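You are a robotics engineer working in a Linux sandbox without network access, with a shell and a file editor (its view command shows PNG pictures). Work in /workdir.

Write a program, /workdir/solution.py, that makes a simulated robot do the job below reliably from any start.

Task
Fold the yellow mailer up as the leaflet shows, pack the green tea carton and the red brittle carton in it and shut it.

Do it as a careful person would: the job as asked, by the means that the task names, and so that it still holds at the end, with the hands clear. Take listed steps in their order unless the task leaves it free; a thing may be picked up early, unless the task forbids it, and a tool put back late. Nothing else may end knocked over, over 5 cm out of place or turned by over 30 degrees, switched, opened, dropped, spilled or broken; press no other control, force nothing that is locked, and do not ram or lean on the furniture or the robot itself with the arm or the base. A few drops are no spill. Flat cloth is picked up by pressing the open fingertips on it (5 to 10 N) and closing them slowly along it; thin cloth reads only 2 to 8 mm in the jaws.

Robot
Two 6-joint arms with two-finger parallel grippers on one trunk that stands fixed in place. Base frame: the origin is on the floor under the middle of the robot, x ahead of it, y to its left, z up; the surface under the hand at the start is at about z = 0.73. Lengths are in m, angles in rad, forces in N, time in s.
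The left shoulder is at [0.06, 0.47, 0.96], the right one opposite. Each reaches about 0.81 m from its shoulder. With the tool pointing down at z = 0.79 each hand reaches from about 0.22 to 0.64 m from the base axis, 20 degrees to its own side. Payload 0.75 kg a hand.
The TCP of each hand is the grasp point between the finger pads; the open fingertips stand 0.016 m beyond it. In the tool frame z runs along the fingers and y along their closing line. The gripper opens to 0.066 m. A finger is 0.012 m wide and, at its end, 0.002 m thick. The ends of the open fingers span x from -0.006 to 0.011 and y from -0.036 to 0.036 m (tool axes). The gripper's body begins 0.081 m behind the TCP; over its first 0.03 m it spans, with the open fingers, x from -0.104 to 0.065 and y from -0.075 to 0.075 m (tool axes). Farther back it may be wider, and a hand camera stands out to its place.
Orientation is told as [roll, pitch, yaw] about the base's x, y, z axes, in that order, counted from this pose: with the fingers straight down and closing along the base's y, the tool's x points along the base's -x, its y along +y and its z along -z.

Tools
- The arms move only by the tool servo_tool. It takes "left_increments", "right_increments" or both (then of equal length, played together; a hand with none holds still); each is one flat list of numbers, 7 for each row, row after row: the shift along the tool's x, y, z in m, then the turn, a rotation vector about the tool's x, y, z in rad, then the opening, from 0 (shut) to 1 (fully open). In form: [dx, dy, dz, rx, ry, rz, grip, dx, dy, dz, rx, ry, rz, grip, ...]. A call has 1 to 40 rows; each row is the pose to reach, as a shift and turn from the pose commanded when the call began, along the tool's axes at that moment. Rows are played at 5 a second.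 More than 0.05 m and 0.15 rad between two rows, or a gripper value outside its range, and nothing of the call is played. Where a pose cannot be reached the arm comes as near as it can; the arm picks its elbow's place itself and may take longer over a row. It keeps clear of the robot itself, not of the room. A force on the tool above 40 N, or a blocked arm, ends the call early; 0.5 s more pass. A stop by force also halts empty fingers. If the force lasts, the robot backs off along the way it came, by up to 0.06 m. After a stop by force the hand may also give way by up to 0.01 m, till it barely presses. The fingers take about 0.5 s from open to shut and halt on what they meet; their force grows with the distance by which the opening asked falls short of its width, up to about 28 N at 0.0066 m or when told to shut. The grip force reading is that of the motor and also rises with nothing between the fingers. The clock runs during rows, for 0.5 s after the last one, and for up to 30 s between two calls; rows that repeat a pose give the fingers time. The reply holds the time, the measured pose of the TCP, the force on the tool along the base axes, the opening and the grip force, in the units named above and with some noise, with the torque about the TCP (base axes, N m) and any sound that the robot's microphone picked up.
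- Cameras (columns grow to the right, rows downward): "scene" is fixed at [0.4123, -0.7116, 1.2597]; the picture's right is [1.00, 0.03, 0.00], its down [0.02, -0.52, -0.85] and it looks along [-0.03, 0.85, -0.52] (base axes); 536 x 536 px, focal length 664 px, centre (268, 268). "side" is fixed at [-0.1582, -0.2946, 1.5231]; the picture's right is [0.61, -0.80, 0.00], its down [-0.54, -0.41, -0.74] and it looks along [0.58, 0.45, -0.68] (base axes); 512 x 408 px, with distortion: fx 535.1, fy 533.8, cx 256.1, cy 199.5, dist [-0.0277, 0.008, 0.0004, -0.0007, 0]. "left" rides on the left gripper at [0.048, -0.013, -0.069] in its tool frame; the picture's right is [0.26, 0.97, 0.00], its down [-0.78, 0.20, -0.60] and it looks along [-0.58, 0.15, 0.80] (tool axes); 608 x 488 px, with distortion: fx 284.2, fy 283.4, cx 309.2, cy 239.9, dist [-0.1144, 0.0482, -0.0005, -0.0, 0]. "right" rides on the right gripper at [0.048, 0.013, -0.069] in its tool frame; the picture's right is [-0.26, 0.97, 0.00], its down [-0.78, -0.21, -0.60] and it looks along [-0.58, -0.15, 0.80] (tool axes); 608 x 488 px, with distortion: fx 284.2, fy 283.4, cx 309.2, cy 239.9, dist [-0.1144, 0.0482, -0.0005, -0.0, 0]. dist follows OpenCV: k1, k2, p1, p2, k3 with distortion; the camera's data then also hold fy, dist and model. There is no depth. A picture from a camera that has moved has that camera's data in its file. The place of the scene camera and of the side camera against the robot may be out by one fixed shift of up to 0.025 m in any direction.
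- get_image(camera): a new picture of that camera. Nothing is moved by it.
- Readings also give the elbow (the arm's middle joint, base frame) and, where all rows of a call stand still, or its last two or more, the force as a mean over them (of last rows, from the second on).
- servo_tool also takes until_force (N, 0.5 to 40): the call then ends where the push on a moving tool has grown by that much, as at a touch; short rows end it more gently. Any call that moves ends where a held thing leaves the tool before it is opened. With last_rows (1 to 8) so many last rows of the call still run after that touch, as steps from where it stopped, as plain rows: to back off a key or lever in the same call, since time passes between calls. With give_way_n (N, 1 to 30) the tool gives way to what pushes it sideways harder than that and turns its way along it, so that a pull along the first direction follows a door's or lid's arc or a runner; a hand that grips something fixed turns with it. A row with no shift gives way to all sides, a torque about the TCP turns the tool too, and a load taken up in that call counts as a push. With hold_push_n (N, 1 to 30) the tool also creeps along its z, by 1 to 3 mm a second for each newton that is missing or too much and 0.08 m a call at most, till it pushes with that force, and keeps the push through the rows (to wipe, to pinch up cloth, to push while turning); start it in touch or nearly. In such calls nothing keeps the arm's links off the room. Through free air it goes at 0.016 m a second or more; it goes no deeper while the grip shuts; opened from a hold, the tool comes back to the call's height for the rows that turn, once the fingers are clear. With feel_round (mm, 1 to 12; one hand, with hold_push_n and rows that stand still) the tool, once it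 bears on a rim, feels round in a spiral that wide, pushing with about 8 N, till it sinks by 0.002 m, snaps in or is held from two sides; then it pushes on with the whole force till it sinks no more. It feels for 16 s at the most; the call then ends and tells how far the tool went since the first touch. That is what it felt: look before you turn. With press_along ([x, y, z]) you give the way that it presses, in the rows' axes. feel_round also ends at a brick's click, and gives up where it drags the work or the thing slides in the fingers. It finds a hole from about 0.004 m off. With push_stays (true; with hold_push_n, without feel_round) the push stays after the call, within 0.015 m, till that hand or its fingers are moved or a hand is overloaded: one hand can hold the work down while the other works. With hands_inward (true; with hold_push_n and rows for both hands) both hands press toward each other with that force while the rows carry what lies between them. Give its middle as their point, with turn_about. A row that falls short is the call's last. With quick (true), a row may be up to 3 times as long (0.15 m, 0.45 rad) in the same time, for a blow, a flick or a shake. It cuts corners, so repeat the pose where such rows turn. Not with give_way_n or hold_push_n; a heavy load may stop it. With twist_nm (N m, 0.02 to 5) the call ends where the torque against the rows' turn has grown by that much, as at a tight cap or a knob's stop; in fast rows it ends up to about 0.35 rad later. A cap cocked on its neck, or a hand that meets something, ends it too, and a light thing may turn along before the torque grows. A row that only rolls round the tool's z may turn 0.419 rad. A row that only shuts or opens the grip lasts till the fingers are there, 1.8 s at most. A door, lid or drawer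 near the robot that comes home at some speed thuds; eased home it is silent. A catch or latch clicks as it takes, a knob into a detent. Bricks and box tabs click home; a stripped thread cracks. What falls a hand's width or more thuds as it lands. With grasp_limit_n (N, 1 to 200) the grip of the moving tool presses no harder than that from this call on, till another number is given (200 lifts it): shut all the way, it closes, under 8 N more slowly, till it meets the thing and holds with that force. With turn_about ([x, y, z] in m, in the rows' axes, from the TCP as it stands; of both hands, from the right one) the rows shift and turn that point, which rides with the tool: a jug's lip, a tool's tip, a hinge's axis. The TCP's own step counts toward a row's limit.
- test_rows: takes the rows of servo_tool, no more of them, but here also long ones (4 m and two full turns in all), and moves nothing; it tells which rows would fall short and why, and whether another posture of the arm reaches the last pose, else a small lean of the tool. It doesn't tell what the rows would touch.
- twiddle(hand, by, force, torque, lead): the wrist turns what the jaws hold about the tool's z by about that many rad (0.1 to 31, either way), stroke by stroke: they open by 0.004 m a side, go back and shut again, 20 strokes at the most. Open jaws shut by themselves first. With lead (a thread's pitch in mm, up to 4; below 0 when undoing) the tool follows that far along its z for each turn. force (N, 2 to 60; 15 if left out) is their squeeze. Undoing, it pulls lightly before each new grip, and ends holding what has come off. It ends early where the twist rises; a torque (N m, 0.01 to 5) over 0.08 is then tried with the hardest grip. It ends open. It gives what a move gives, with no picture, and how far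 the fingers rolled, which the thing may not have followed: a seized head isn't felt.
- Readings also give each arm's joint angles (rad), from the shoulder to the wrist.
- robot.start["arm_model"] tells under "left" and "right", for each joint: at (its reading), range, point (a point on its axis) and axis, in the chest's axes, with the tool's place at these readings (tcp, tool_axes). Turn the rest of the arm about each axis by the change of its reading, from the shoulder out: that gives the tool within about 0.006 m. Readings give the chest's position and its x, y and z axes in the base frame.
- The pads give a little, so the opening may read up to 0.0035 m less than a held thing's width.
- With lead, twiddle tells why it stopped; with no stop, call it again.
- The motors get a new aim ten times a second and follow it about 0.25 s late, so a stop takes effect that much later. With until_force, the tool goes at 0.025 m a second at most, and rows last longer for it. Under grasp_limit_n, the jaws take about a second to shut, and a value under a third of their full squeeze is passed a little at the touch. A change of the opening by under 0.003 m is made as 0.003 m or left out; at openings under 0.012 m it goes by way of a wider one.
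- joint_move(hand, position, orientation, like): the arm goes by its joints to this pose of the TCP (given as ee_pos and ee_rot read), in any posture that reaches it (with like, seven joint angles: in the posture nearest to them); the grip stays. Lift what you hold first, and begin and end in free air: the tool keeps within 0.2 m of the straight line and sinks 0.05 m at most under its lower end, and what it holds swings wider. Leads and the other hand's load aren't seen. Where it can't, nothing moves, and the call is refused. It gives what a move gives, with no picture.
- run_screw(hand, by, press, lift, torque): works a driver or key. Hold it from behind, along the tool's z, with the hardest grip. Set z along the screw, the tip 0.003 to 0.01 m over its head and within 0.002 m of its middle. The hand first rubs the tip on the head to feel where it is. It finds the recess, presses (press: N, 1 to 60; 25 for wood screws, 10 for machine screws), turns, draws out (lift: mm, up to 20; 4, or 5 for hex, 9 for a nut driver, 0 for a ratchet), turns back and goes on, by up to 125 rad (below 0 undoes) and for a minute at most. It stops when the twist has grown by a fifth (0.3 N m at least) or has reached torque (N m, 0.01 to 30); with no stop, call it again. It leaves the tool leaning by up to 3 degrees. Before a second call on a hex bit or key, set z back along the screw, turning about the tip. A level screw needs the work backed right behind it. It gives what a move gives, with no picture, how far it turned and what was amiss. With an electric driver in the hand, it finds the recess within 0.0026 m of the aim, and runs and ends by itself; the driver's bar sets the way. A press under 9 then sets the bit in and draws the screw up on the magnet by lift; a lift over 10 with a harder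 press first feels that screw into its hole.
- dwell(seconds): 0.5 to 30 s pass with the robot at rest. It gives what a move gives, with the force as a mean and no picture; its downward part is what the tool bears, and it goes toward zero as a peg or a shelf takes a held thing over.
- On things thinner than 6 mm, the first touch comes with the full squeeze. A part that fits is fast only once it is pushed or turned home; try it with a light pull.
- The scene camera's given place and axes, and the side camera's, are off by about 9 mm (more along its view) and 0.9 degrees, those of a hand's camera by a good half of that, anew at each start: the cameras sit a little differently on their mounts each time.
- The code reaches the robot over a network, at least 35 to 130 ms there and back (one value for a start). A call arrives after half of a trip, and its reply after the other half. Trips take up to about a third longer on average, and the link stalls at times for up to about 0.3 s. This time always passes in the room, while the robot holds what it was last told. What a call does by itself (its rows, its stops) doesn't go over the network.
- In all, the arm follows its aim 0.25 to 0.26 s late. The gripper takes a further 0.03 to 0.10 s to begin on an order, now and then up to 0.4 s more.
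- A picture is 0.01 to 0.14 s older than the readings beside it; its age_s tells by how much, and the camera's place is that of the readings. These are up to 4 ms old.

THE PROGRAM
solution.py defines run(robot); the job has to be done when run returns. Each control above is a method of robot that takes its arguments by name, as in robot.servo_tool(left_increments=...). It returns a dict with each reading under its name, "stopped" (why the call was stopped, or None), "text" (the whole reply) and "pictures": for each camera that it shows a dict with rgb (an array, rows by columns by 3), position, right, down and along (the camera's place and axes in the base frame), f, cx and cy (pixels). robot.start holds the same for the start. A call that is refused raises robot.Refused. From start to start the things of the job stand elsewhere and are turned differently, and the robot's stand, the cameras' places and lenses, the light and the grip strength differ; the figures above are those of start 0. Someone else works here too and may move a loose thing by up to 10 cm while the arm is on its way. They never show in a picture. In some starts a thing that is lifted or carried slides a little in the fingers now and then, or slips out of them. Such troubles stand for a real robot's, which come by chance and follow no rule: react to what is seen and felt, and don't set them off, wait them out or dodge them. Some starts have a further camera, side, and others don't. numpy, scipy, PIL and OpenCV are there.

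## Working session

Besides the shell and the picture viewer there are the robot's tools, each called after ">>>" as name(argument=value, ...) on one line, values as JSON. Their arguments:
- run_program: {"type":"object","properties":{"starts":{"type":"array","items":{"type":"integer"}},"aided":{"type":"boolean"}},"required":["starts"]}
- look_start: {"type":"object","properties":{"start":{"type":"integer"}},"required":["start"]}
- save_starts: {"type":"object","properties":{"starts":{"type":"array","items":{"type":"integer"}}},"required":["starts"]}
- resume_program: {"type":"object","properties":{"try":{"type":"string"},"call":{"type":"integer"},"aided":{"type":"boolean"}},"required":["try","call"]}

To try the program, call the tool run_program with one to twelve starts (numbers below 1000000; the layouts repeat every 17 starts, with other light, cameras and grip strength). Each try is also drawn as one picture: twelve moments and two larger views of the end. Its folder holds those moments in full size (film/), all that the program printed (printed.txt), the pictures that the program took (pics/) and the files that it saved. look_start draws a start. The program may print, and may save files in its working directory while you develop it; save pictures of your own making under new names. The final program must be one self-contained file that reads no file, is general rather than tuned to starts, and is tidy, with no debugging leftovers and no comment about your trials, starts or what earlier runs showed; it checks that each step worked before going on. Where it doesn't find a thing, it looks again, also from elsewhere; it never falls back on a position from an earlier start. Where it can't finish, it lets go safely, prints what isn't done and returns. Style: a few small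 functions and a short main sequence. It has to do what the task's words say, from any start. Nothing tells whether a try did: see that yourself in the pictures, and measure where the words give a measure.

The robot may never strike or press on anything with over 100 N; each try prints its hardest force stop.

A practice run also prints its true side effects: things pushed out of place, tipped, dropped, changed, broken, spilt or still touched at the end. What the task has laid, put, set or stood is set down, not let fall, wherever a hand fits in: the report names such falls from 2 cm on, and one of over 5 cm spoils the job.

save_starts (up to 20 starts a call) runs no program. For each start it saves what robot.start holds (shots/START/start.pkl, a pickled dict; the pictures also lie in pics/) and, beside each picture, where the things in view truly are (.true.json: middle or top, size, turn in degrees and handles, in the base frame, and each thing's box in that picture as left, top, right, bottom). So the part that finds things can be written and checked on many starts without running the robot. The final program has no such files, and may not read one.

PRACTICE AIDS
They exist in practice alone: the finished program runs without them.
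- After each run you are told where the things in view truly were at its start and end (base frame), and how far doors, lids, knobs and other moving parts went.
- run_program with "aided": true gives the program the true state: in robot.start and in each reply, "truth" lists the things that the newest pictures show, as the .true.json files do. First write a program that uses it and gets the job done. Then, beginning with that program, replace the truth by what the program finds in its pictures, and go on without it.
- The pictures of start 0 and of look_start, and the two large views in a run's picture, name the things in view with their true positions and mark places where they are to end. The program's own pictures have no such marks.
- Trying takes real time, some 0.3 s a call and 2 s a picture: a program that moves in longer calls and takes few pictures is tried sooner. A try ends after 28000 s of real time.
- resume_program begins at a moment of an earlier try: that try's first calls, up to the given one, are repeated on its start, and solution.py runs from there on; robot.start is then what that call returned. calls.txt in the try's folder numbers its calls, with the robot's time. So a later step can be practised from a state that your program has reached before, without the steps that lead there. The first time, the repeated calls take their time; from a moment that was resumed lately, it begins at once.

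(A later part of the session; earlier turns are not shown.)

```bash
cd /workdir && cat p/f_fold.py
```

```text
# ---------------------------------------------------------------- folding: the front and back walls

FOLDING_PLACE = on_table(0.377, 0.12, 0)


def pry_wing(cell, force, angle=48):
    """Bends the flat left wing up by pushing on its cut edge with one fingertip, along the wing."""
    out, edge = np.array([0., 1., 0.]), np.array([187., 138., 0.])

    def at(tip, push=(0, 0, 0), step=5, lean=4):
        return key('left', cell.place, tip, -90, lean, 180, 1, 1, push, step)

    def arc(degrees, share=1., beyond=1, step=5):
        along = out * np.cos(np.radians(degrees)) + UP * np.sin(np.radians(degrees))
        return at(edge - out * 56 + along * (56 + beyond), -along * force * share, step, np.interp(degrees, (0, 50), (4, 12)))
    cell.move(left=[at(edge + out * 12 + UP * 70, step=None)])
    survey(cell, 'left')
    way = [at(edge + out * 12 + UP * 4, step=20), at(edge + out * 5, step=3), at(edge + out, -out * 2 - UP, 2), at(edge + out, -out * force - UP)]
    cell.move(left=way + [arc(degrees) for degrees in range(0, angle + 1, 4)]); say(cell, 'pried', 'left')
    cell.move(left=[arc(angle, 0.5), arc(angle, 0), arc(angle, 0, 30, 15)])
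    survey(cell, 'left', 'left lid wing')


def swing_lid(cell, angle=100):
    """Gets a finger under the bent wing and swings the lid up, with the back wall."""
    def at(wall, y, lean, z=0., lid=None, step=14):
        angles = {'back wall': wall, 'lid': min(10, wall / 4) if lid is None else lid}
        frame = cell.place @ pose(swung('lid', (160, y, z), angles) / 1000) @ about((0, -1, 0), min(1.2 * wall, 78))
        return key('left', frame, (0, 0, 0), -95, lean, 180, 1, 1, step=step)
    cell.move(left=[at(0, 175, 55, 50, step=None)])
    survey(cell, 'left')
    way = [at(0, 152, 55, 3), at(0, 104, 55, 2.5, step=8), at(10, 92, 62, step=8), at(22, 76, 74), at(38, 60, 86)]
    cell.move(left=way + [at(wall, 60, 88) for wall in np.linspace(38, angle, 8)[1:]] + [at(angle, 60, 88)] * 20); say(cell, 'swung', 'left')
    way = [at(wall, 60, 88, -10, 0, 25) for wall in np.linspace(angle, angle / 2, 4)]
    cell.move(left=way + [at(angle / 2, 175, 88, -15, 0, step=30)])
    survey(cell, 'left', 'back wall', 'left lid wing')


def lift_lid(cell):
    """Lifts the lid off the table, so that there is room for the blank farther out and a way to take hold of it."""
    if cell.angles['back wall'] > 38:
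        return
    far = apply(cell.place, EDGES.points)[:, 0].max()
    bring(cell, on_table(np.clip(far - 0.29, 0.31, 0.33), 0.12, 0))
    if cell.angles['left lid wing'] < 8:
        cell.move(right=press(cell, 'right', 180, 115, -60, 38, 90)); say(cell, 'hold', 'right')
        for force in (10, 12, 14):
            if cell.angles['left lid wing'] < 8:
                pry_wing(cell, force)
        check(cell.angles['left lid wing'] >= 8, 'the wing does not come off the table')
        cell.move(right=away(cell, 'right', 60))
    cell.move(right=press(cell, 'right', -30, 62, -80, 45, -90)); say(cell, 'hold', 'right')
    swing_lid(cell)
    check(cell.angles['back wall'] > 38, 'the lid has not come up')
    cell.move(right=away(cell, 'right', 120))


def crease_front_wall(cell, tilt=45, twist=25):
    """Holds the flat front wall down and lifts the rest by the left wing, so that the wall's crease takes a set.

    The wing, which was bent to get under the lid, is bent back meanwhile.
    """
    def at(tilt, wing, grip=0., y=100, step=14):
        frames = panel_frames(about((0, -1, 0), tilt, (*PANELS['front wall'].hinge, 0)), {**cell.angles, 'left lid wing': wing})
        return key('left', cell.place @ frames['left lid wing'], (178, y, BOARD / 2), -97, 90, 180, grip, step=step)
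    now = cell.angles['left lid wing']
    cell.move(right=press(cell, 'right', -84, 60, -88, 45, -90, force=20))
    way = [beside(cell, 'left'), at(0, now, 1, 165, None), at(0, now, 1, step=20)] + [at(0, now, grip) for grip in (0.6, 0.3, 0, 0, 0)]
    way += [at(part * tilt, now * (1 - part)) for part in np.linspace(0, 1, 8)[1:]] + [at(tilt, -twist / 2)] + [at(tilt, -twist)] * 8
    cell.move(left=way); say(cell, 'tilted', 'left')
    way = [at(part * tilt, 0, step=22) for part in np.linspace(1, 0, 5)] + [at(0, 0, grip) for grip in (0.4, 0.8, 0.8)]
    cell.move(left=way + [at(0, 0, 0.8, 165, 25), beside(cell, 'left')])
    cell.move(right=away(cell, 'right'))
    cell.angles.update({'left lid wing': 0, 'front wall': 13})


def push_front_wall(cell, angle):
    """Gets a finger under the front wall and folds it far over, so that it springs back to upright."""
    slope = np.array([np.sin(np.radians(16.5)), 0, -np.cos(np.radians(16.5))])

    def at(wall, shift=(0, 0, 0), force=0., step=12):
        hinge, along = np.array([-56.5, -15, 1]), np.array([-np.cos(np.radians(wall)), 0, np.sin(np.radians(wall))])
        tip = hinge + along * 64.5 + np.interp(wall, (50, 74), (9, 17)) * (slope if wall < 74 else -along) + shift
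        frame = cell.place @ pose(tip / 1000) @ about((-1, 0, 0), np.interp(wall, (60, 110), (0, 15)))
        return key('left', frame, (0, 0, 0), 0, 12, 180, 1, 1, -along * force, step)
    now = min(74, cell.angles['front wall'])
    way = [at(now, (-14, 0, 30), step=20), at(now, (-12, 0, 0)), at(now, step=4)]
    way += [at(wall, force=np.interp(wall, (40, 60), (3, 0)), step=7) for wall in np.linspace(now, 74, 9)]
    cell.move(left=way + [at(wall) for wall in np.linspace(74, angle, 7)[1:]] + [at(angle)] * 25); say(cell, 'over', 'left')
    cell.move(left=[at(wall, step=20) for wall in np.linspace(angle, 74, 5)] + [at(74, (-5, 0, 55), step=25)])
    cell.angles.update({'front wall': 86, 'left front ear': -15, 'right front ear': -15})
    survey(cell, 'left', 'front wall')


def raise_front_wall(cell):
    bring(cell, on_table(0.388, 0.12, 0))
    if cell.angles['front wall'] < 7:
        crease_front_wall(cell)
    cell.move(left=[key('left', cell.place, (-120, 25, 100), 0, 4, 180, 1, 1, step=None)])
    survey(cell, 'left', 'front wall', 'left lid wing')
    check(cell.angles['front wall'] >= 7, 'the front wall does not come off the table')
    cell.move(right=press(cell, 'right', 28, 75, -95, 47, -90)); say(cell, 'hold', 'right')
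    push_front_wall(cell, 156)
    if 7 < cell.angles['front wall'] < 84.5:
        push_front_wall(cell, 161)
    check(cell.angles['front wall'] > 81, 'the front wall does not stand')
    cell.move(right=away(cell, 'right', 120))


def raise_back_wall(cell, angle=156):
    """Folds the back wall far over from behind, so that it springs back to nearly upright."""
    def at(wall, clear=2., y=68, step=14):
        tip = swung('back wall', (np.interp(wall, (90, 130), (144, 112)), y, -clear), {'back wall': wall})
        toward, lean = np.interp(wall, (60, 100), (-100, -117)), np.interp(wall, (100, 160), (82, 48))
        return key('left', cell.place, tip, toward, lean, -108, step=step)
    bring(cell, FOLDING_PLACE, 0.01)
    now = cell.angles['back wall']
    cell.move(right=press(cell, 'right', 5, 170, -90, 45, -90, 1)); say(cell, 'hold', 'right')
    way = [beside(cell, 'left', -140), at(now + 10, 30, 200, None), at(now, 18, 170, 30), at(now, 14, step=20)]
    cell.move(left=way + [at(wall) for wall in np.linspace(now, angle, 12)] + [at(angle)] * 25); say(cell, 'over', 'left')
    cell.move(left=[at(wall, step=22) for wall in np.linspace(angle, angle / 2, 6)] + [at(angle / 2, 12, 180, 30), beside(cell, 'left')])
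    survey(cell, 'left', 'back wall')
    check(cell.angles['back wall'] > 68, 'the back wall does not stand')
    cell.move(right=away(cell, 'right'))


# ---------------------------------------------------------------- folding: the sides

def push_ear(cell, side, end):
    """Folds an ear far in, so that it springs back to square."""
    wall, ear = end + ' wall', f'left {end} ear'
    sign, height, lean, spin, swerve, angle = (1, 12, 53, 180, 14, 155) if end == 'back' else (-1, 22, 54, -110, 5, 158)

    def at(turn, z=0., step=10, shift=(0, 0, 0)):
        tip = swung(ear, (sign * (56.5 + height), 132, z), {wall: cell.angles[wall], ear: turn})
        return key(side, cell.place, tip + shift, -90 + sign * np.interp(turn, (60, 150), (0, swerve)), lean, spin, step=step)
    now = cell.angles[f'{side} {end} ear']
    way = [at(now, -18, None, (0, 60, 70)), at(now, -18, 30, (0, 25, 0)), at(now, -18, 15)]
    way += [at(turn, np.interp(turn, (0, 90, 150), (-6, -1, -4))) for turn in np.linspace(now, angle, 11)[1:]]
    cell.move(**{side: way + way[-1:] * 20}); say(cell, 'ear over', side)
    cell.move(**{side: [at(turn, -3, 18) for turn in np.linspace(angle, angle / 2, 5)] + [at(angle / 2, -3, 35, (0, 90, 60))]})
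    cell.angles[f'{side} {end} ear'] = 88


def fold_ears(cell, side):
    for _ in range(3):
        open_ears = [end for end in ('back', 'front') if cell.angles[f'{side} {end} ear'] < 68]
        if not open_ears:
            return
        for end in open_ears:
            push_ear(cell, side, end)
        survey(cell, side, f'{side} back ear', f'{side} front ear')
    raise Trouble(f'the {side} ears do not stay in')


def on_inner_wall(outer, roll, reach, z=0.):
    """A place on the inner wall, with the outer wall raised and the inner wall rolled by these angles."""
    angles = {'left outer wall': outer, 'left wall top': roll / 2, 'left inner wall': roll / 2}
    return swung('left inner wall', (0, 165 + reach, z), angles)


def raise_side(cell, side):
    """The hand on the front wall tips the blank onto a finger of the other, which then raises the side."""
    other, sign = OTHER[side], SIDES[side]

    def at(tip, step=14):
        return key(side, cell.place, tip + np.array([-12, 0, 0]), -90, 50, 180, 1, 1, step=step)

    def holding(degrees, aside, force=0):
        held = pinch_front_wall(cell, other, force=force)
        change = pose((0, -sign * aside / 1000, degrees / 1000)) @ about((sign, 0, 0), degrees, (0, -sign * 93, 0))
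        return held._replace(pose=cell.place @ change @ inv(cell.place) @ held.pose, step=0.007)
    cell.move(**{other: [holding(0, 0), holding(6, 0), holding(6, 40)], side: [at((0, 208, 70), None)]})
    cell.move(**{side: [at((0, 208, 4)), at((0, 192, 4), 10)]}); say(cell, 'lifted', side)
    cell.move(**{other: [holding(6, 0), holding(0, 0), holding(0, 0, 12)]}); say(cell, 'down', side)
    way = [at(on_inner_wall(outer, np.interp(outer, (0, 90), (10, 30)), 24)) for outer in np.linspace(0, 90, 10)]
    cell.move(**{side: way + [at(on_inner_wall(92, 45, 22))] * 15}); say(cell, 'up', side)
    rest = on_inner_wall(45, 15, 22, -12)
    cell.move(**{side: [at(on_inner_wall(70, 30, 22), 20), at(rest, 20), at(rest + (0, 75, 25), 25)]})
    cell.angles.update({f'{side} outer wall': 48, f'{side} wall top': 7, f'{side} inner wall': 3})
    survey(cell, side, f'{side} outer wall')
    check(cell.angles[f'{side} outer wall'] > 30, f'the {side} side has not come up')


def pinch_back_wall(cell, wall, back=0., grip=0., force=0., **more):
    frame = cell.place @ about((0, -1, 0), wall - 90, (56.5, 0, BOARD / 2))
    return backed(key('right', frame, (56.5, 74, 49), -90, 68, -90, grip, push=-UP * force, **more), back)


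def hold_back_wall(cell):
    """The right hand pinches the back wall past its flat ear and holds it upright."""
    cell.move(right=leave_front_wall(cell, 'right') + [beside(cell, 'right', -90)])
    survey(cell, 'right', 'back wall')
    now = cell.angles['back wall']
    way = [pinch_back_wall(cell, now, 85, 0.8, step=None), pinch_back_wall(cell, now, 0, 0.8, step=20)]
    way += [pinch_back_wall(cell, now, 0, grip) for grip in (0.4, 0, 0, 0)]
    cell.move(right=way + [pinch_back_wall(cell, wall) for wall in np.linspace(now, 87, 4)] + [pinch_back_wall(cell, 87, force=12)]); say(cell, 'back held', 'right')
    check(pinched(cell, 'right'), 'the back wall is not in the fingers')
    cell.angles['back wall'] = 87


def leave_back_wall(cell):
    return [pinch_back_wall(cell, 86, 0, grip) for grip in (0, 0.3, 0.7, 0.7)] + [pinch_back_wall(cell, 86, 85, 0.7, step=25)]


def over_side(cell, side, y, z, grip=1., spin=180, **more):
    """A key from above with the inner fingertip at a place across the middle of a side."""
    frame = cell.place @ pose(np.array([2, SIDES[side] * y, z]) / 1000) @ about((0, -1, 0), 26)
    return key(side, frame, (0, 0, 0), -90, 0, spin, grip, -1, **{'step': 9, **more})


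def roll_side(cell, side):
    """Rolls the raised side over the ears with one finger, backs it with the other and works its tabs into the slots."""
    def astride(grip, z=12, **more):
        return over_side(cell, side, 95 - max(66 * grip, 5), z, grip, **more)
    way = [over_side(cell, side, y, z, step=step) for y, z, step in ((205, 130, None), (215, 55, 25), (150, 68, 14), (100, 82, 12), (78, 88, 9))]
    for turn in np.linspace(50, 158, 12):
        _, y, z = on_inner_wall(90, turn, np.interp(turn, (50, 90, 140, 158), (32, 50, 54, 61)), -1)
        way.append(over_side(cell, side, y, z, min(1, (np.interp(turn, (95, 125), (120, 97)) - y) / 66)))
    cell.move(**{side: way + [astride(grip) for grip in (0.42, 0.35, 0.28)]})
    for squeeze in (4, 8):
        if cell.clicks < 2:
            cell.move(options=FIRM, **{side: [astride(grip) for grip in (0.2, 0.1, 0, 0, 0)]}); say(cell, 'squeeze', side)
            cell.move(options={'grasp_limit_n': squeeze}, **{side: [astride(0)] * 3})
            cell.move(**{side: [astride(0, push=-UP * force) for force in (8, 14, 20, 20, 10, 0)]}); say(cell, 'slid', side)
    cell.move(options=FIRM, **{side: [astride(grip) for grip in (0.25, 0.4, 0.4)] + [astride(0.4, 85, step=20)]}); say(cell, 'out', side)
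    cell.angles.update({f'{side} {name}': 90 for name in ('outer wall', 'wall top', 'inner wall', 'front ear', 'back ear')})


def seat_side(cell, side):
    """Presses the top of a rolled side down level, which sends the tabs home."""
    def at(z, **more):
        return over_side(cell, side, 87, z, 0, -90, **more)
    cell.move(**{side: [at(85), at(72), at(67, step=4)] + [at(67, push=-UP * 22)] * 4 + [at(67), at(125, step=20)]}); say(cell, 'seated', side)


def side_is_fast(cell, side):
    return cell.clicks > 0 and cell.angles[f'{side} outer wall'] > 78


def fold_side(cell, side):
    other = OTHER[side]
    if side_is_fast(cell, side):
        return
    hold_box(cell, other, FOLDING_PLACE, 0.014)
    if cell.angles[f'{side} outer wall'] < 30:
        fold_ears(cell, side)
        raise_side(cell, side)
    if side == 'left':
        hold_back_wall(cell)
    roll_side(cell, side)
    cell.move(**{other: (leave_back_wall(cell) if side == 'left' else leave_front_wall(cell, other)) + [beside(cell, other)]})
    seat_side(cell, side)
    cell.move(**{side: [beside(cell, side)]})
    survey(cell, other, f'{side} outer wall')
    check(side_is_fast(cell, side), f'the {side} tabs have not clicked home')
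```

```bash
cd /workdir && cat p/g_pack.py p/h_shut.py p/m_main.py p/x21.py p/x22.py
```

```text
# ---------------------------------------------------------------- packing

HAND = np.array([(x, y, 16 - height) for x, half, height in ((28, 75, 97), (-28, 75, 97), (65, 25, 85), (-112, 22, 115), (-112, 22, 155))
                 for y in (half, -half)]) / 1000
PARKING = {'right': on_table(0.56, -0.135, 0), 'left': on_table(0.42, 0.5, 0)}
LOOKOUTS = {'right': ((0.42, -0.15), (0.3, -0.08), (0.52, -0.05)), 'left': ((0.4, 0.45), (0.3, 0.5), (0.5, 0.3))}
HALF_TURN = about((0, 0, 1), 180)
PACKING_PLACE = on_table(0.355, 0.06, 0)


def room_for(hand):
    """How far the hand's body stays from the robot's own front and from the things to the right."""
    points = apply(hand.pose, HAND)
    above = np.maximum(points[:, 2] - TABLE - 0.1, 0) * 2
    return min(np.min(points[:, 0] - 0.16), np.min(0.64 - points[:, 0]), np.min(points[:, 1] + 0.25 + above), 0.05)


def locate(cell, carton):
    """Where a carton lies on the table; the hand goes looking for it where no camera shows it."""
    side = carton.side
    for spot in (None, *LOOKOUTS[side]):
        if spot:
            cell.move(**{side: [key(side, pose((*spot, TABLE)), (0, 0, 170), -10, 20, 180, 1, step=None)]})
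        place = find_carton([cell.view(camera) for camera in (side, *cell.fixed)], carton)
        if place is not None:
            return place
    raise Trouble(f'the {carton.name} is not in sight')


def hold_on(carton, place, height=0., grip=0., **more):
    """A key with the fingers across the carton, leaning along it."""
    return key(carton.side, place, (0, 0, 7 + height), 0, 14 if carton.side == 'right' else 0, -90, grip, **more)


def best_grasp(cell, carton, place, targets):
    """Chooses how the hand is turned on the carton, and which way round to put it down."""
    arm = cell.arms[carton.side]
    for tilts in ((0,), (9, -9), (16, -16)):
        found = []
        for end, tilt, target in product((np.eye(4), HALF_TURN), tilts, targets):
            turn = end @ about((1, 0, 0), tilt, (0, 0, 7))
            keys = [hold_on(carton, place @ turn, 100, step=None), hold_on(carton, place @ turn, -5, step=40),
                    hold_on(carton, target, 80, step=40), hold_on(carton, target, step=40)]
            with suppress(Trouble):
                found.append((room_for(keys[1]) - len(arm.route(keys)) * 1e-4, turn, target))
        if found:
            return max(found, key=lambda option: option[0])[1:]
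    raise Trouble(f'the {carton.name} is out of reach')


def pick_up(cell, carton, targets):
    """Grasps a carton on the table. Gives the frame of the grasp and the target that suits it."""
    side, place, opened = carton.side, locate(cell, carton), (carton.size[1] + 0.017) / OPENING
    for _ in range(4):
        turn, target = best_grasp(cell, carton, place, targets)
        cell.move(**{side: [hold_on(carton, place @ turn, 100, 1, step=None), hold_on(carton, place @ turn, 70, 1, step=25)]})
        seen = find_carton([cell.view(side)], carton)
        seen = locate(cell, carton) if seen is None else seen
        seen = seen if seen[:3, 0] @ place[:3, 0] > 0 else seen @ HALF_TURN
        change, place = np.abs(gap(seen, place)), seen
        if change[:2].max() < 0.02 and change[5] < 0.15:
            break
    place = place @ turn
    cell.move(**{side: [hold_on(carton, place, 25, opened, step=20), hold_on(carton, place, 0, opened, step=8)]})
    cell.move(options=GENTLE, **{side: [hold_on(carton, place)] * 7}); say(cell, 'gripped', side); sayc(cell, carton, place)
    check(holds(cell, carton), f'the {carton.name} is not in the fingers')
    return place, target


def holds(cell, carton):
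    arm = cell.arms[carton.side]
    return arm.grip < 0.3 and abs(arm.width - carton.size[1] + 0.001) < 0.005


def carry(cell, carton, place, target, over=()):
    """Carries the held carton to the target, low or by way of some places; sets it down and lets go."""
    side, opened = carton.side, (carton.size[1] + 0.007) / OPENING
    way = [hold_on(carton, place, 15, step=10)] + [hold_on(carton, pose(spot, target[:3, :3]), step=25) for spot in over]
    cell.move(True, **{side: way + [hold_on(carton, target, 15, step=20)]})
    check(holds(cell, carton), f'the {carton.name} has slipped out')
    cell.move(True, **{side: [hold_on(carton, target, 6, step=8), hold_on(carton, target, step=4, push=-UP * 2)]}); say(cell, 'set', side)
    out = hold_on(carton, pose(over[-1], target[:3, :3]) if len(over) else target, 30 if len(over) else 100, opened, step=25)
    cell.move(options=FIRM, **{side: [hold_on(carton, target, 0, opened)] * 3 + [hold_on(carton, target, 20, opened, step=10), out]}); sayc(cell, carton, target)


def in_the_way(carton, place):
    corners = carton_corners(carton, place)
    if carton.side == 'left':
        return corners[:, 1].min() < 0.39
    return corners[:, 0].min() < 0.49 or corners[:, 1].max() > -0.08


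def park(cell, carton):
    """Puts a carton aside if it lies where the blank or the hands will pass."""
    if in_the_way(carton, locate(cell, carton)):
        spot = PARKING[carton.side]
        carry(cell, carton, *pick_up(cell, carton, [spot, spot @ HALF_TURN]))
        check(not in_the_way(carton, locate(cell, carton)), f'the {carton.name} is still in the way')


def fetch_red(cell):
    """Lays the red carton ready beside the box, while the right hand can still get past the lid."""
    cell.move(right=[aloft(cell, 'right')])
    carry(cell, RED, *pick_up(cell, RED, [on_table(0.335, -0.115, 90)]))


def in_box(cell, carton):
    """Whether the carton's hand, looking in from above, sees it inside the box."""
    side, arm = carton.side, cell.arms[carton.side]
    spot = cell.place @ pose((-0.018, 0, 0.115), exp((0, 0, np.pi / 2)))
    spot = max((spot, spot @ HALF_TURN), key=lambda frame: np.sum(hold_on(carton, frame).pose * arm.where()))
    aside = hold_on(carton, pose((0, SIDES[side] * 0.16, 0)) @ spot, grip=1, step=30)
    if np.linalg.norm(gap(arm.where(), spot)[:2]) > 0.05:
        cell.move(**{side: [aside._replace(step=None)]})
    cell.move(**{side: [hold_on(carton, spot, grip=1, step=25)]})
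    view = cell.view(side)
    cell.move(**{side: [aside]})
    inside = np.all(np.abs((GRID - cell.place[:2, 3]) @ cell.place[:2, :2]) < (0.056, 0.086), axis=2)
    area = np.sum(inside & from_above(view, carton_mask(view, carton) > 0, 0.03)) * GRID_STEP ** 2; noteb(cell, view, carton, area)
    return area > 0.4 * carton.size[0] * carton.size[1]


def pack(cell, carton, level):
    if not (cell.attempt and in_box(cell, carton)):
        slide_box(cell, PACKING_PLACE, 0.015)
        spot, sign = cell.place @ pose((-0.007, 0, level), exp((0, 0, np.pi / 2))), SIDES[carton.side]
        over = apply(cell.place, [(-0.02, sign * 0.175, 0.015), (-0.02, sign * 0.175, 0.085), (-0.018, 0, 0.085)])
        carry(cell, carton, *pick_up(cell, carton, [spot] if carton.side == 'right' else [spot, spot @ HALF_TURN]), over)
        check(in_box(cell, carton), f'the {carton.name} is not in the box')
    cell.move(left=[beside(cell, 'left')])
    survey(cell, 'left')


# ---------------------------------------------------------------- shutting

SHUTTING_PLACE = on_table(0.364, 0.026, 0)
WINGS = ('left lid wing', 'right lid wing')


def lid_slope(cell):
    """How far the lid leans over the box from upright."""
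    return cell.angles['lid'] + cell.angles['back wall'] - 90


def with_lid(cell, slope):
    """The crease angles with the lid at this slope."""
    return {**cell.angles, 'lid': slope + 90 - cell.angles['back wall']}


def fold_tuck(cell, angle=118):
    """The right hand holds the lid; the left one pinches the tuck flap from the side and turns it about its crease."""
    def flap(turn, grip=0., back=0., step=12):
        return backed(key('left', cell.frames(**{'tuck flap': turn})['tuck flap'], (265, 44, BOARD / 2), -96, 90, 0, grip, step=step), back)

    def lid(y, grip, step=12):
        return key('right', cell.place, swung('lid', (186, y, BOARD / 2), cell.angles), -90, 66, -90, grip, step=step)
    if cell.angles['tuck flap'] > 45:
        return
    slide_box(cell, SHUTTING_PLACE, 0.007)
    now, shut = cell.angles['tuck flap'], (0.6, 0.3, 0, 0, 0)
    cell.move(left=[flap(now, 1, 70, None), flap(now, 1, step=20)], right=[lid(175, 0.9, None), lid(64, 0.9, 20)])
    cell.move(options=FIRM, left=[flap(now, grip) for grip in shut], right=[lid(64, grip) for grip in shut]); say(cell, 'pinched', 'left')
    cell.move(left=[flap(turn) for turn in np.linspace(now, angle, 12)[1:]]); say(cell, 'twist', 'left')
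    way = [flap(angle)] * 8 + [flap(turn) for turn in np.linspace(angle, angle / 2, 6)]
    cell.move(left=way + [flap(angle / 2, grip) for grip in (0.3, 0.6, 0.6)] + [flap(angle / 2, 0.6, 80, 25)]); say(cell, 'tuck free', 'left')
    cell.move(right=[lid(64, grip) for grip in (0.3, 0.7, 0.7)] + [lid(175, 0.7, 25)])
    survey(cell, 'left', 'lid', 'tuck flap')
    check(cell.angles['tuck flap'] > 45, 'the tuck flap is not folded')


def pinch_wing(cell, side, turn, slope, grip=0., back=0., step=15):
    """A key with the jaws across a wing, from above the upright lid; the hand rides with the wing and the lid.

    As the wings come to face each other, the hands lean apart to leave room for their rails.
    """
    upright, apart = with_lid(cell, 0), np.interp(turn, (68, 90), (0, 11))
    tip = swung('left lid wing', (183, 122, BOARD / 2), {**upright, 'left lid wing': turn}) - (0, apart / 3, 0)
    frame = about((0, -1, 0), slope, swung('lid', (121.5, 0, BOARD / 2), upright))
    frame = cell.place @ frame @ about((-SIDES[side], 0, 0), apart, tip * (1, SIDES[side], 1))
    return backed(key(side, frame, tip, min(turn, 81) - 90, 25, -90, grip, push=(0, -apart / 6 * (grip == 0), 0), step=step), back)


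def wings_are_in(cell):
    return min(cell.angles[wing] for wing in WINGS) > 76 and lid_slope(cell) > 30


def take_wings(cell, *sides):
    slope, ways = lid_slope(cell), {}
    for side in sides:
        now = cell.angles[side + ' lid wing']
        opened = np.interp(now, (30, 80), (0.8, 0.35))
        way = [(now, slope, opened, 55, None), (now, slope, opened)] + [(now, slope, part * opened) for part in (0.6, 0.25, 0, 0, 0)]
        ways[side] = [aloft(cell, side)] + [pinch_wing(cell, side, *one) for one in way]
    cell.move(options=FIRM, **ways); say(cell, 'pinched', sides[0])
    check(all(pinched(cell, side) for side in sides), 'the wings are not in the fingers')


def set_lid(cell, high, deepest=80):
    """Bends the lid well down by its left wing, so that it will sink over the wings by itself, and hands it to the right hand."""
    def at(slope, grip=0., back=0., step=15):
        angles = {**with_lid(cell, slope), 'left lid wing': np.interp(slope, (40, 80), (0, -12))}
        return backed(key('left', cell.frames(**angles)['left lid wing'], (192, 108, BOARD / 2), -96, 90, 0, grip, step=step), back)
    now = lid_slope(cell)
    way = [at(now, 1, 70, None), at(now, 1, step=20)] + [at(now, grip) for grip in (0.6, 0.3, 0, 0, 0)]
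    cell.move(options=FIRM, left=way, right=[aloft(cell, 'right')]); say(cell, 'side pinch', 'left')
    check(pinched(cell, 'left'), 'the wing is not in the fingers')
    cell.move(left=[at(slope) for slope in np.linspace(now, deepest, 10)[1:]] + [at(deepest)] * 20); say(cell, 'lid down', 'left')
    cell.move(left=[at(slope) for slope in np.linspace(deepest, high, 9)[1:]]); say(cell, 'lid up', 'left')
    cell.angles = {**with_lid(cell, high), 'left lid wing': 0}
    survey(cell, 'right')
    take_wings(cell, 'right')
    cell.move(left=[at(high, grip) for grip in (0.3, 0.7, 0.7)] + [at(high, 0.7, 70, 25)]); say(cell, 'handed', 'left')


def tuck_wings(cell, high=12, low=40, angle=94):
    """Pinches both wings, turns them in at once, so that the box feels no net twist, and takes them down into the box."""
    def both(keys, options=None):
        cell.move(options=options, **{side: [pinch_wing(cell, side, *one) for one in keys] for side in SIDES})
    if lid_slope(cell) < 15:
        slide_box(cell, SHUTTING_PLACE, 0.012)
    if cell.angles['left lid wing'] < 30:
        set_lid(cell, high)
        take_wings(cell, 'left')
    else:
        take_wings(cell, *SIDES)
    cell.move(**{side: [pinch_wing(cell, side, turn, high) for turn in np.linspace(cell.angles[wing], 68, 11)] for side, wing in zip(SIDES, WINGS)}); say(cell, 'twist', 'left')
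    both([(68, high)] * 2 + [(turn, high) for turn in np.linspace(68, angle, 7)], GENTLE); say(cell, 'cocked', 'left'); say(cell, 'cocked', 'right')
    both([(angle, lowered) for lowered in np.linspace(high, low, 9)[1:]] + [(angle, low)] * 3); say(cell, 'low', 'left')
    both([(88, low, 0.15), (84, low, 0.3), (84, low, 0.3), (84, low - 2, 0.3, 36)], FIRM); say(cell, 'wings free', 'left')
    cell.move(**{side: [shifted(cell, side, (0, sign * 50, 8)), shifted(cell, side, (0, sign * 110, 40))] for side, sign in SIDES.items()})
    cell.angles = {**with_lid(cell, low - 3), **dict.fromkeys(WINGS, 87)}
    survey(cell, 'right', 'lid', *WINGS)
    check(wings_are_in(cell), 'the wings are not inside')


def over_box(cell, tip, tilt, width=0., push=(0, 0, 0), step=8):
    """A key for the right hand from above, with the jaws along x and the front fingertip at a place."""
    frame = cell.place @ pose(tip / 1000) @ about((0, -1, 0), tilt)
    held = key('right', frame, (width / 2, 0, 2), -90, 32, -90, width / 66, step=step)
    return held._replace(push=cell.place[:3, :3] @ push)


def behind_box(cell, x=0., y=0., **more):
    """A key with the back of the shut left fingers flat along the back wall."""
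    tip = swung('back wall', (96, 8, -3), cell.angles) + (x, y, y / 3)
    return key('left', cell.place, tip, -114.6, 70, -99, **more)


def tuck_is_in(cell):
    return cell.angles['tuck flap'] > 80 and lid_slope(cell) > 56


def steer_tuck(cell, deepest=120):
    """Bends the tuck flap with one fingertip until its edge is behind the front wall, and lowers the lid with the other."""
    def at(slope, tuck, clear=4., off=0., step=7):
        angles = {**with_lid(cell, slope), 'tuck flap': tuck}
        front = swung('tuck flap', (np.interp(slope, (55, 70), (272, 266)), 28, -off), angles)
        x, _, z = swung('lid', (193, 28, -clear - off), angles) - front
        push = np.array([np.interp(tuck, (70, 115), (0, 3)), 0, -4 * (clear <= 0)]) * (off == 0)
        return over_box(cell, front, max(0, np.degrees(np.arctan2(z, x))), min(66, np.hypot(x, z)), push, step)
    slide_box(cell, SHUTTING_PLACE, 0.018)
    slope, tuck = lid_slope(cell), cell.angles['tuck flap']
    cell.move(right=[key('right', cell.place, (-20, 110, 230), -50, 20, -90, 1, step=None), at(slope, tuck, 10, 50, None)],
              left=[beside(cell, 'left', -99, 220), behind_box(cell, 25, 130, step=None), behind_box(cell, 14, 10, step=25), behind_box(cell, step=6)]); say(cell, 'backed', 'left')
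    way = [at(slope + share * (46 - slope), tuck + share * (deepest - tuck)) for share in np.linspace(0, 1, 10)]
    cell.move(right=[at(slope, tuck, 10, 12, 20)] + way + way[-1:] * 2); say(cell, 'bent', 'right')
    cell.move(right=[at(48, deepest, 2), at(54, deepest, 0), at(62, deepest, 0)] + [at(62, deepest, 0)] * 2); say(cell, 'in', 'right')
    cell.move(right=[at(70, deepest - 6, 0)] * 2); say(cell, 'in', 'right')
    cell.move(right=[at(70, 100, 0, 4, 5), at(70, 100, 0, 15)])
    cell.move(right=[shifted(cell, 'right', (-20, 0, 70))], left=[behind_box(cell, 14, 10, step=8), behind_box(cell, 25, 130, step=25)])
    cell.angles = {**with_lid(cell, 67), 'tuck flap': 100}
    survey(cell, 'right', 'lid', 'tuck flap', *WINGS)
    check(tuck_is_in(cell) and wings_are_in(cell), 'the tuck flap is not inside')


def press_lid(cell):
    def at(slope, clear=3., **more):
        return over_box(cell, swung('lid', (212, 0, -clear), with_lid(cell, slope)), 5, **more)
    now = lid_slope(cell)
    way = [at(now, 60, step=None), at(now, 20, step=25)] + [at(slope) for slope in np.linspace(now, 90, 4)]
    cell.move(right=way + [at(90, push=-UP * 5)] * 25); say(cell, 'pressed', 'right')
    cell.move(right=[at(90), at(90, 15, step=4), at(90, 90, step=25)])
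    cell.move(**{side: [aloft(cell, side)] for side in SIDES})
    cell.angles = {**with_lid(cell, 89), 'tuck flap': 90}
    survey(cell, 'right', 'lid', 'tuck flap', *WINGS)
    check(lid_slope(cell) > 84 and tuck_is_in(cell) and wings_are_in(cell), 'the lid does not stay shut')


def shut(cell):
    if not wings_are_in(cell):
        tuck_wings(cell)
    if not tuck_is_in(cell):
        steer_tuck(cell)
    press_lid(cell)


# ---------------------------------------------------------------- the job

def withdraw(cell):
    """Lets go of whatever the hands hold, a carton only once it is down, and takes them clear."""
    for carton in (RED, GREEN):
        if holds(cell, carton):
            height = (cell.arms[carton.side].where()[2, 3] - TABLE) * 1000 - 23
            with suppress(Trouble):
                cell.move(True, {'until_force': 20}, **{carton.side: [shifted(cell, carton.side, (0, 0, -height), 8)]})
    for side, arm in cell.arms.items():
        here = shifted(cell, side, (0, 0, 0))
        here = here._replace(grip=max(here.grip, min(1, arm.width / OPENING + 0.2)))
        out = unit(0.4 * UP - here.pose[:3, 2]) * 0.07
        for keys in ([here] * 4, [here._replace(pose=pose(out) @ here.pose)], [here._replace(pose=pose(out + 0.05 * UP) @ here.pose)]):
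            with suppress(Trouble):
                cell.move(options=FIRM, **{side: keys})
    for side in SIDES:
        with suppress(Trouble):
            cell.move(**{side: [key(side, on_table(0.36, 0.1, 0), (-10, 210, 190), -85, 32, 180, 1, step=None)]})


def persist(cell, step, loose):
    """Does a step; after a mishap it looks at the mailer anew, where these creases may have moved, and tries again."""
    cell.clicks = 0
    for cell.attempt in range(4):
        try:
            if cell.attempt and step is not calibrate:
                survey(cell, 'left', *loose)
            return step(cell)
        except Trouble as trouble:
            print(f'Trouble: {trouble}.'); say(cell, 'TROUBLE')
            withdraw(cell)
    raise Trouble('gave up')


def side_creases(side):
    return [f'{side} {name}' for name in ('outer wall', 'wall top', 'inner wall', 'back ear', 'front ear')]


STEPS = (
    ('find the mailer', calibrate, ()),
    ('put the red carton aside', partial(park, carton=RED), ()),
    ('put the green carton aside', partial(park, carton=GREEN), ()),
    ('lift the lid', lift_lid, ('back wall', 'left lid wing')),
    ('raise the front wall', raise_front_wall, ('back wall', 'front wall', 'left lid wing')),
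    ('raise the back wall', raise_back_wall, ('back wall', 'front wall')),
    ('fold the left side', partial(fold_side, side='left'), ('back wall', *side_creases('left'))),
    ('fold the right side', partial(fold_side, side='right'), side_creases('right')),
    ('fetch the red carton', fetch_red, ()),
    ('pack the green carton', partial(pack, carton=GREEN, level=0.0026), ()),
    ('pack the red carton', partial(pack, carton=RED, level=0.0216), ()),
    ('fold the tuck flap', fold_tuck, ('lid', 'tuck flap')),
    ('shut the lid', shut, ('lid', 'tuck flap', *WINGS)))


def run(robot):
    cell = Cell(robot)
    for number, (_, step, loose) in enumerate(STEPS):
        try:
            persist(cell, step, loose)
        except Trouble:
            print('Not done:', '; '.join(name for name, _, _ in STEPS[number:]) + '.')
            return
    print('The mailer is folded, packed and shut.')
def H(): 'hits' in globals() and hits()
def go(cell, first=0, last=99):
    CELL[:] = [cell]
    for number, (name, step, loose) in list(enumerate(STEPS))[first:last]:
        print('##', number, name, flush=True)
        try: persist(cell, step, loose)
        except Trouble: print('NOT DONE', name); return
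        H(); keep(cell, f's{number+1}')
        if 'save' in globals(): save(f's{number+1}')
    print('DONE'); cell.robot.dwell(seconds=5); peek(cell, 'scene')
def run(robot):
    quiet(); go(Cell(Spy(robot)))
import glob
def resume(robot, pattern):
    for path in sorted(glob.glob('/workdir/runs/' + pattern + '.state')):
        if -.05 < robot.start['t'] - pickle.load(open(path, 'rb'))[0]['reply']['t'] < 1.2:
            print('from', path); cell = back(robot, path); return cell, int(path.split('/s')[-1].split('.')[0])
def run(robot):
    quiet(); cell, first = resume(robot, '048*/s12'); go(cell, first)
```

```bash
cd /workdir && cat p/dev.py && cat an10.py an11.py && cat lg mkp
```

```text
# ---- development helpers
import pickle, time, os
np.set_printoptions(precision=3, suppress=True, linewidth=200)
CELL = []
class Spy:
    "counts calls and logs pictures"
    def __init__(s, robot, n=0): s.r = robot; s.start = robot.start; s.Refused = robot.Refused; s.n = n; s.known = {}; s.pics = []; s.note(robot.start); s.t0 = time.time()
    def note(s, r):
        s.fresh = [t['name'] for t in r.get('truth', [])]
        for t in r.get('truth', []): s.known[t['name']] = t
    def __getattr__(s, k):
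        def f(**kw):
            r = getattr(s.r, k)(**kw); s.n += 1; s.note(r)
            if k == 'servo_tool' and CELL and 'dump' not in dir(type(s.r)):
                pickle.dump((s.n, r['t'], r['stopped'], {h: dict(goal=a.goal, lead=a.lead, push=a.push, command=a.command, offsets=a.offsets, moved=h + '_increments' in kw, **{q: r[h + '_' + q] for q in ('joint angles', 'ee_pos', 'ee_rot', 'contact_force', 'moment', 'width')}) for h, a in CELL[0].arms.items()}), open('track.pkl', 'ab'))
            if k == 'get_image': s.pics = (s.pics + [(kw['camera'], r['pictures'][kw['camera']])])[-4:]
            extra = [l for l in r['text'].split('\n') if l and not l.startswith(('t:', 'left_', 'right_', 'chest', 'left joints', 'right joints'))]
            if extra and k != 'get_image': print('TEXT', s.n, extra)
            return r
        return f
def I(v): return ','.join(str(round(x)) for x in v)
def short(n): return ''.join(w[0] for w in n.split()).upper() if ' ' in n else n
def use_truth(cell, place=True):
    K = cell.robot.known; m = K['yellow mailer']
    if place: cell.place = on_table(*m['centre'][:2], m['yaw'] + 90)
    for n in CREASES:
        if 'yellow mailer ' + n in K: cell.angles[n] = K['yellow mailer ' + n]['now']
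SAID = {}
def say(cell, label='', side=None):
    K = cell.robot.known; m = K.get('yellow mailer'); s = ''
    if side:
        a = cell.arms[side]; t = [.003, 0, .016]; p = apply(inv(cell.place) @ a.where(), t)*1000
        s = f"err {I(p - apply(inv(cell.place) @ a.forward(a.goal), t)*1000)} w{a.width*1000:.0f} F {I(cell.reply[side+'_contact_force'])}"
    ang = ' '.join(f"{short(n)}{'' if 'yellow mailer '+n in cell.robot.fresh else '?'} {K['yellow mailer '+n]['now']:.{int(abs(K['yellow mailer '+n]['now']) < 10)}f}" for n in CREASES if 'yellow mailer '+n in K and abs(K['yellow mailer '+n]['now'] - SAID.get(n, 0)) > 1.9 and not SAID.update({n: K['yellow mailer '+n]['now']}))
    print(cell.robot.n, f"t{cell.reply['t']:.0f}", label, s, m and f"| {I(np.array(m['centre'][:2])*1000)} {m['yaw']+90:.0f}{' tilt %.0f' % m['tilt'] if m['tilt'] > .5 else ''} |", ang, flush=True)
def keep(cell, name):
    if 'dump' in dir(type(cell.robot.r)): return
    d = {k: v for k, v in cell.__dict__.items() if k not in ('robot', 'arms')}
    pickle.dump((d, {h: a.__dict__ for h, a in cell.arms.items()}, cell.robot.n, cell.robot.known), open(name + '.state', 'wb')); print('STATE', name, 'at call', cell.robot.n)
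def back(robot, path):
    d, arms, n, known = pickle.load(open(path, 'rb')); cell = Cell.__new__(Cell); cell.__dict__.update(d); cell.arms = {}
    for h in arms: cell.arms[h] = Arm.__new__(Arm); cell.arms[h].__dict__.update(arms[h])
    cell.robot = Spy(robot, n); cell.robot.known = {**known, **cell.robot.known}
    return cell


def from_old(robot, path, n):
    d = pickle.load(open(path, 'rb')); st = pickle.load(open(f'/workdir/shots/{n}/start.pkl', 'rb'))
    class R: start = st
    cell = Cell(R); cell.robot = Spy(robot, d['n']); cell.reply = d['last']; cell.robot.note(d['last'])
    for h, a in cell.arms.items():
        a.read(d['last']); a.offsets = d['off'][h]; a.mount = d['mount'][h]; a.command = d['cmd'][h]; a.goal = a.solve(a.command, a.joints)[0] + a.offsets; a.grip = d['grip'][h]
    cell.place = d['M']; return cell
def peek(cell, *cams, label='peek'):
    for c in cams: cell.robot.get_image(camera=c)
    say(cell, label)
def logged(cell, views, loose, found):
    K = cell.robot.known; m = K.get('yellow mailer'); T = {n: K['yellow mailer '+n]['now'] for n in CREASES if 'yellow mailer '+n in K}
    pics = [(c, {**p, 'rgb': cv2.imencode('.png', p['rgb'])[1]}) for c, p in cell.robot.pics[-len(views):]]
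    pickle.dump(dict(pics=pics, frames=[v.frame for v in views], doubts=[v.doubt[[0, 3]] for v in views], place=cell.place, angles=cell.angles, loose=loose, truth=T, m=m, found=tuple(found[:5])), open('/tmp/survey.pkl' if 'dump' in dir(type(cell.robot.r)) else f'survey{cell.robot.n:03d}.pkl', 'wb'))
    ang = ' '.join(f"{short(n)} {a:.0f}" + (f"({T[n]:.0f})" if n in T and abs(T[n]-a) > 2.5 else '') for n, a in found.angles.items() if abs(T.get(n, a) - a) > 3.5 or abs(a - cell.angles[n]) > 3.5)
    p = np.r_[found.place[:2, 3]*1000, heading(found.place)]
    print(cell.robot.n, f'  SEE {found.score:.0f} {found.share:.2f}', I(p), 'moved', I(p - np.r_[cell.place[:2, 3]*1000, heading(cell.place)]), m and f"vs {I(p - np.r_[np.array(m['centre'][:2])*1000, m['yaw']+90])}", ang, flush=True)
def quiet():
    import sys
    if 'sim' not in sys.modules: sys.stdout = open('log.txt', 'w', buffering=1)
def margin(cell, side, keys):
    "smallest joint margin along the keys, or None"
    arm = cell.arms[side]
    try: rows = arm.route([keys[0]._replace(step=None)] + keys[1:]); n = len(arm.route([keys[0]._replace(step=None)]))
    except Trouble: return None
    J = np.array([r[0] for r in rows[n-1:]]); m = np.minimum(J - arm.limits[0], arm.limits[1] - J).min(0)
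    return f'{m.min():.2f}j{m.argmin()}'
def sayc(cell, carton, place):
    t = cell.robot.known.get(carton.name)
    print('    ', carton.name[:3], I(place[:3, 3]*1000), round(heading(place)), t and f"true {I(np.array(t['centre'])*1000)} {t['yaw']:.0f} tilt {t['tilt']:.0f}")
def contacts():
    import mujoco
    m, d = r.m, r.d; f = np.zeros(6); out = {}
    for i, (a, b) in enumerate(d.contact.geom):
        mujoco.mj_contactForce(m, d, i, f); k = m.geom(a).name + '/' + m.geom(b).name
        o = out.setdefault(k, [0, 0]); o[0] += f[0]; o[1] = o[1] + f[0]*apply(inv(cell.place), d.contact.pos[i])*1000
    print('   C', '; '.join(f"{'/'.join(short(n) if n in PANELS else n[:12] for n in k.split('/'))} {v[0]:.1f} @{I(v[1]/v[0])}" for k, v in out.items() if v[0] > .3 and not k.endswith('carton')))
def ghost(cell, side, k):
    "worst force that joint friction can feign at a pose, and joints"
    arm = cell.arms[side]
    try: q = arm.posture(k.pose)
    except Trouble: return 'X'
    A = np.linalg.inv(arm.chain(q)[1].T)[:3] * STIFFNESS * PLAY
    return f"{max(np.linalg.norm(A @ s) for s in product((1, -1), repeat=6)):.0f}N[{I(q*57.3)}]"
def dry(cell, step, *args):
    "plans a step without moving: smallest joint margin, least elbow bend and wrist bend of each arm"
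    import copy
    c = copy.copy(cell); c.arms = copy.deepcopy(cell.arms); c.angles = dict(cell.angles); J = {s: [] for s in SIDES}
    def move(carrying=False, options=None, **keys):
        for side, way in keys.items():
            for k in way:
                rows = c.arms[side].route([k]); c.arms[side].increments(rows)
                J[side] += [r[0] for r in (rows if k.step else rows[-1:])]
    c.move = move; g = globals(); old = g['say'], g['survey']; g['say'] = g['survey'] = lambda *a, **k: None
    try: step(c, *args)
    except Trouble as e: return 'X' + str(e)[4]
    finally: g['say'], g['survey'] = old
    out = []; dry.J = J
    for s, q in J.items():
        if q: q = np.array(q); m = np.minimum(q - c.arms[s].limits[0], c.arms[s].limits[1] - q).min(0); G = max(np.linalg.norm(np.array(list(product((1, -1), repeat=6))) @ (np.linalg.inv(c.arms[s].chain(j)[1].T)[:3] * STIFFNESS * PLAY).T, axis=1).max() for j in q[::3]); out.append(f'{s[0]}{m.min()*57.3:.0f}j{m.argmin()} {G:.0f}N')
    return ' '.join(out)
def note(*a): print('    ', *a, flush=True)
def noteb(cell, view, carton, area):
    place = find_carton([view], carton, .0216 if carton is RED else .0026)
    note('in box', f'{area / carton.size[0] / carton.size[1]:.2f}', place is not None and (I((inv(cell.place) @ place)[:3, 3] * 1000), round(heading(inv(cell.place) @ place))))
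import sys, glob, pickle
for f in ('p/a_geom.py','p/b_arm.py'): exec(open(f).read())
from an9 import track
def arms_of(d):
    A = pickle.load(open(d+'/s1.state','rb'))[1]; out = {}
    for h in A: out[h] = Arm.__new__(Arm); out[h].__dict__.update(A[h])
    return out
def table(d, h):
    a = arms_of(d)[h]; rows = []
    for n, t, st, R in track(d):
        r = R[h]; T = pose(r['ee_pos'], Rotation.from_euler('xyz', r['ee_rot']).as_matrix() @ POINTING_DOWN)
        q = a.solve(T, np.array(r['joint angles'])[JOINTS], .1)[0]; aim = a.solve(r['command'], q, .1)[0]
        rows.append(dict(r, n=n, t=t, stop=st, q=q, aim=aim, T=T, J=a.chain(q)[1], want=a.forward(r['goal']-r['offsets']), free=r['moved'] and not st and np.abs(r['push']).max()==0 and r['ee_pos'][2] > .83 and (r['width'] > .009 or r['width'] < .0008)))
    return rows
if __name__ == '__main__':
  import pickle
  ALL = {}
  for d in sorted(glob.glob(f'runs/{sys.argv[1]}_start*')):
    for h in ('left','right'):
        ALL[d,h] = R = table(d, h); stops = [r['n'] for r in R if r['stop']]; R = [r for r in R if r['free']]
        e = np.array([r['aim']-r['q'] for r in R]); s = np.array([r['lead']/PLAY for r in R]); P=[];S=[];N=[]
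        for j in range(6):
            k = np.abs(s[:,j])>.99; up, dn = np.median(e[k&(s[:,j]>0),j]), np.median(e[k&(s[:,j]<0),j]); P.append((up-dn)/2); S.append((up+dn)/2); N.append(np.median(np.abs(e[k,j]-S[-1]-P[-1]*s[k,j]))*1.5)
        x = np.array([r['T'][:3,3]-r['want'][:3,3] for r in R])*1000
        print(d[-2:], h[0], 'play', np.int_(np.array(P)*1000), 'sag', np.int_(np.array(S)*1000), 'noise', np.int_(np.array(N)*1000), 'xyz', np.median(x,0).round(1), x.std(0).round(1), stops if h=='left' else '')
  pickle.dump(ALL, open('/tmp/all.pkl','wb'))
import sys, pickle
for f in ('p/a_geom.py','p/b_arm.py'): exec(open(f).read())
np.set_printoptions(precision=1, suppress=True, linewidth=200)
ALL = pickle.load(open('/tmp/all.pkl','rb'))
def skew(p): return np.array([[0,-p[2],p[1]],[p[2],0,-p[0]],[-p[1],p[0],0]])
P0 = np.array([.37,.1,.8]); segs = []; rows = []
for (d,h), R in ALL.items():
    seg = None
    for r in R:
        if r['stop'] or seg is None: seg = len(segs); segs.append([d[-2:], h, r['n'] if r['stop'] else 0, 0, r['stop'] and r['stop'][-45:]])
        if r['free'] and np.abs(r['aim']-r['q']).max() < .06 and np.linalg.cond(r['J']) < 60:
            segs[seg][3] += 1; G = np.eye(6); G[:3,3:] = -skew(r['T'][:3,3]-P0)
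            rows.append((seg, h, np.linalg.solve(r['J'], G), r['lead']/PLAY, r['aim']-r['q'], r))
n = 24 + 6*len(segs); A = np.zeros((6*len(rows), n)); b = np.zeros(6*len(rows))
for i,(seg,h,G,s,e,r) in enumerate(rows):
    k = 12*(h=='right'); A[6*i:6*i+6, k:k+6] = np.diag(s); A[6*i:6*i+6, k+6:k+12] = np.eye(6); A[6*i:6*i+6, 24+6*seg:30+6*seg] = G; b[6*i:6*i+6] = e
prior = np.r_[np.full(24, 1/.05), np.tile(np.repeat([1/.004, 1/.01], 3), len(segs))]
w = np.full(len(b), 1/.005)
for _ in range(4):
    x = np.linalg.solve((A.T*w**2)@A + np.diag(prior**2), (A.T*w**2)@b); res = b - A@x; w = 1/.005/np.sqrt(1+(res/.008)**2)
print((x[:24].reshape(4,6)*1000)); print('res', np.median(np.abs(res.reshape(-1,6)),0)*1500)
for i,s in enumerate(segs):
    if s[3] > 5: print(*s[:4], np.int_((x[24+6*i:30+6*i]*1000).round()), s[4] or '')
#!/bin/bash
# lg run [from-step]
awk -v a="${2:-0}" -v b="${3:-99}" '/^## /{on=($2>=a && $2<=b)} on' runs/$1/log.txt | grep -v "^STATE\|misfit\|so far[^']*'\]" | sed -E "s/'stops so far[^']*', //; s/ \(the readings are from after the stop\)//" | sed -E 's/ (L|R)(FE|BE|WT|IW) -?[0-9]+\((8[0-9]|9[0-9])\)//g; s/; the commanded pose is now the measured one//' | cut -c1-200
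#!/bin/bash
cd /workdir; cat p/[a-w]_*.py p/dev.py "$@" > solution.py; python3 -m py_compile solution.py; date
```

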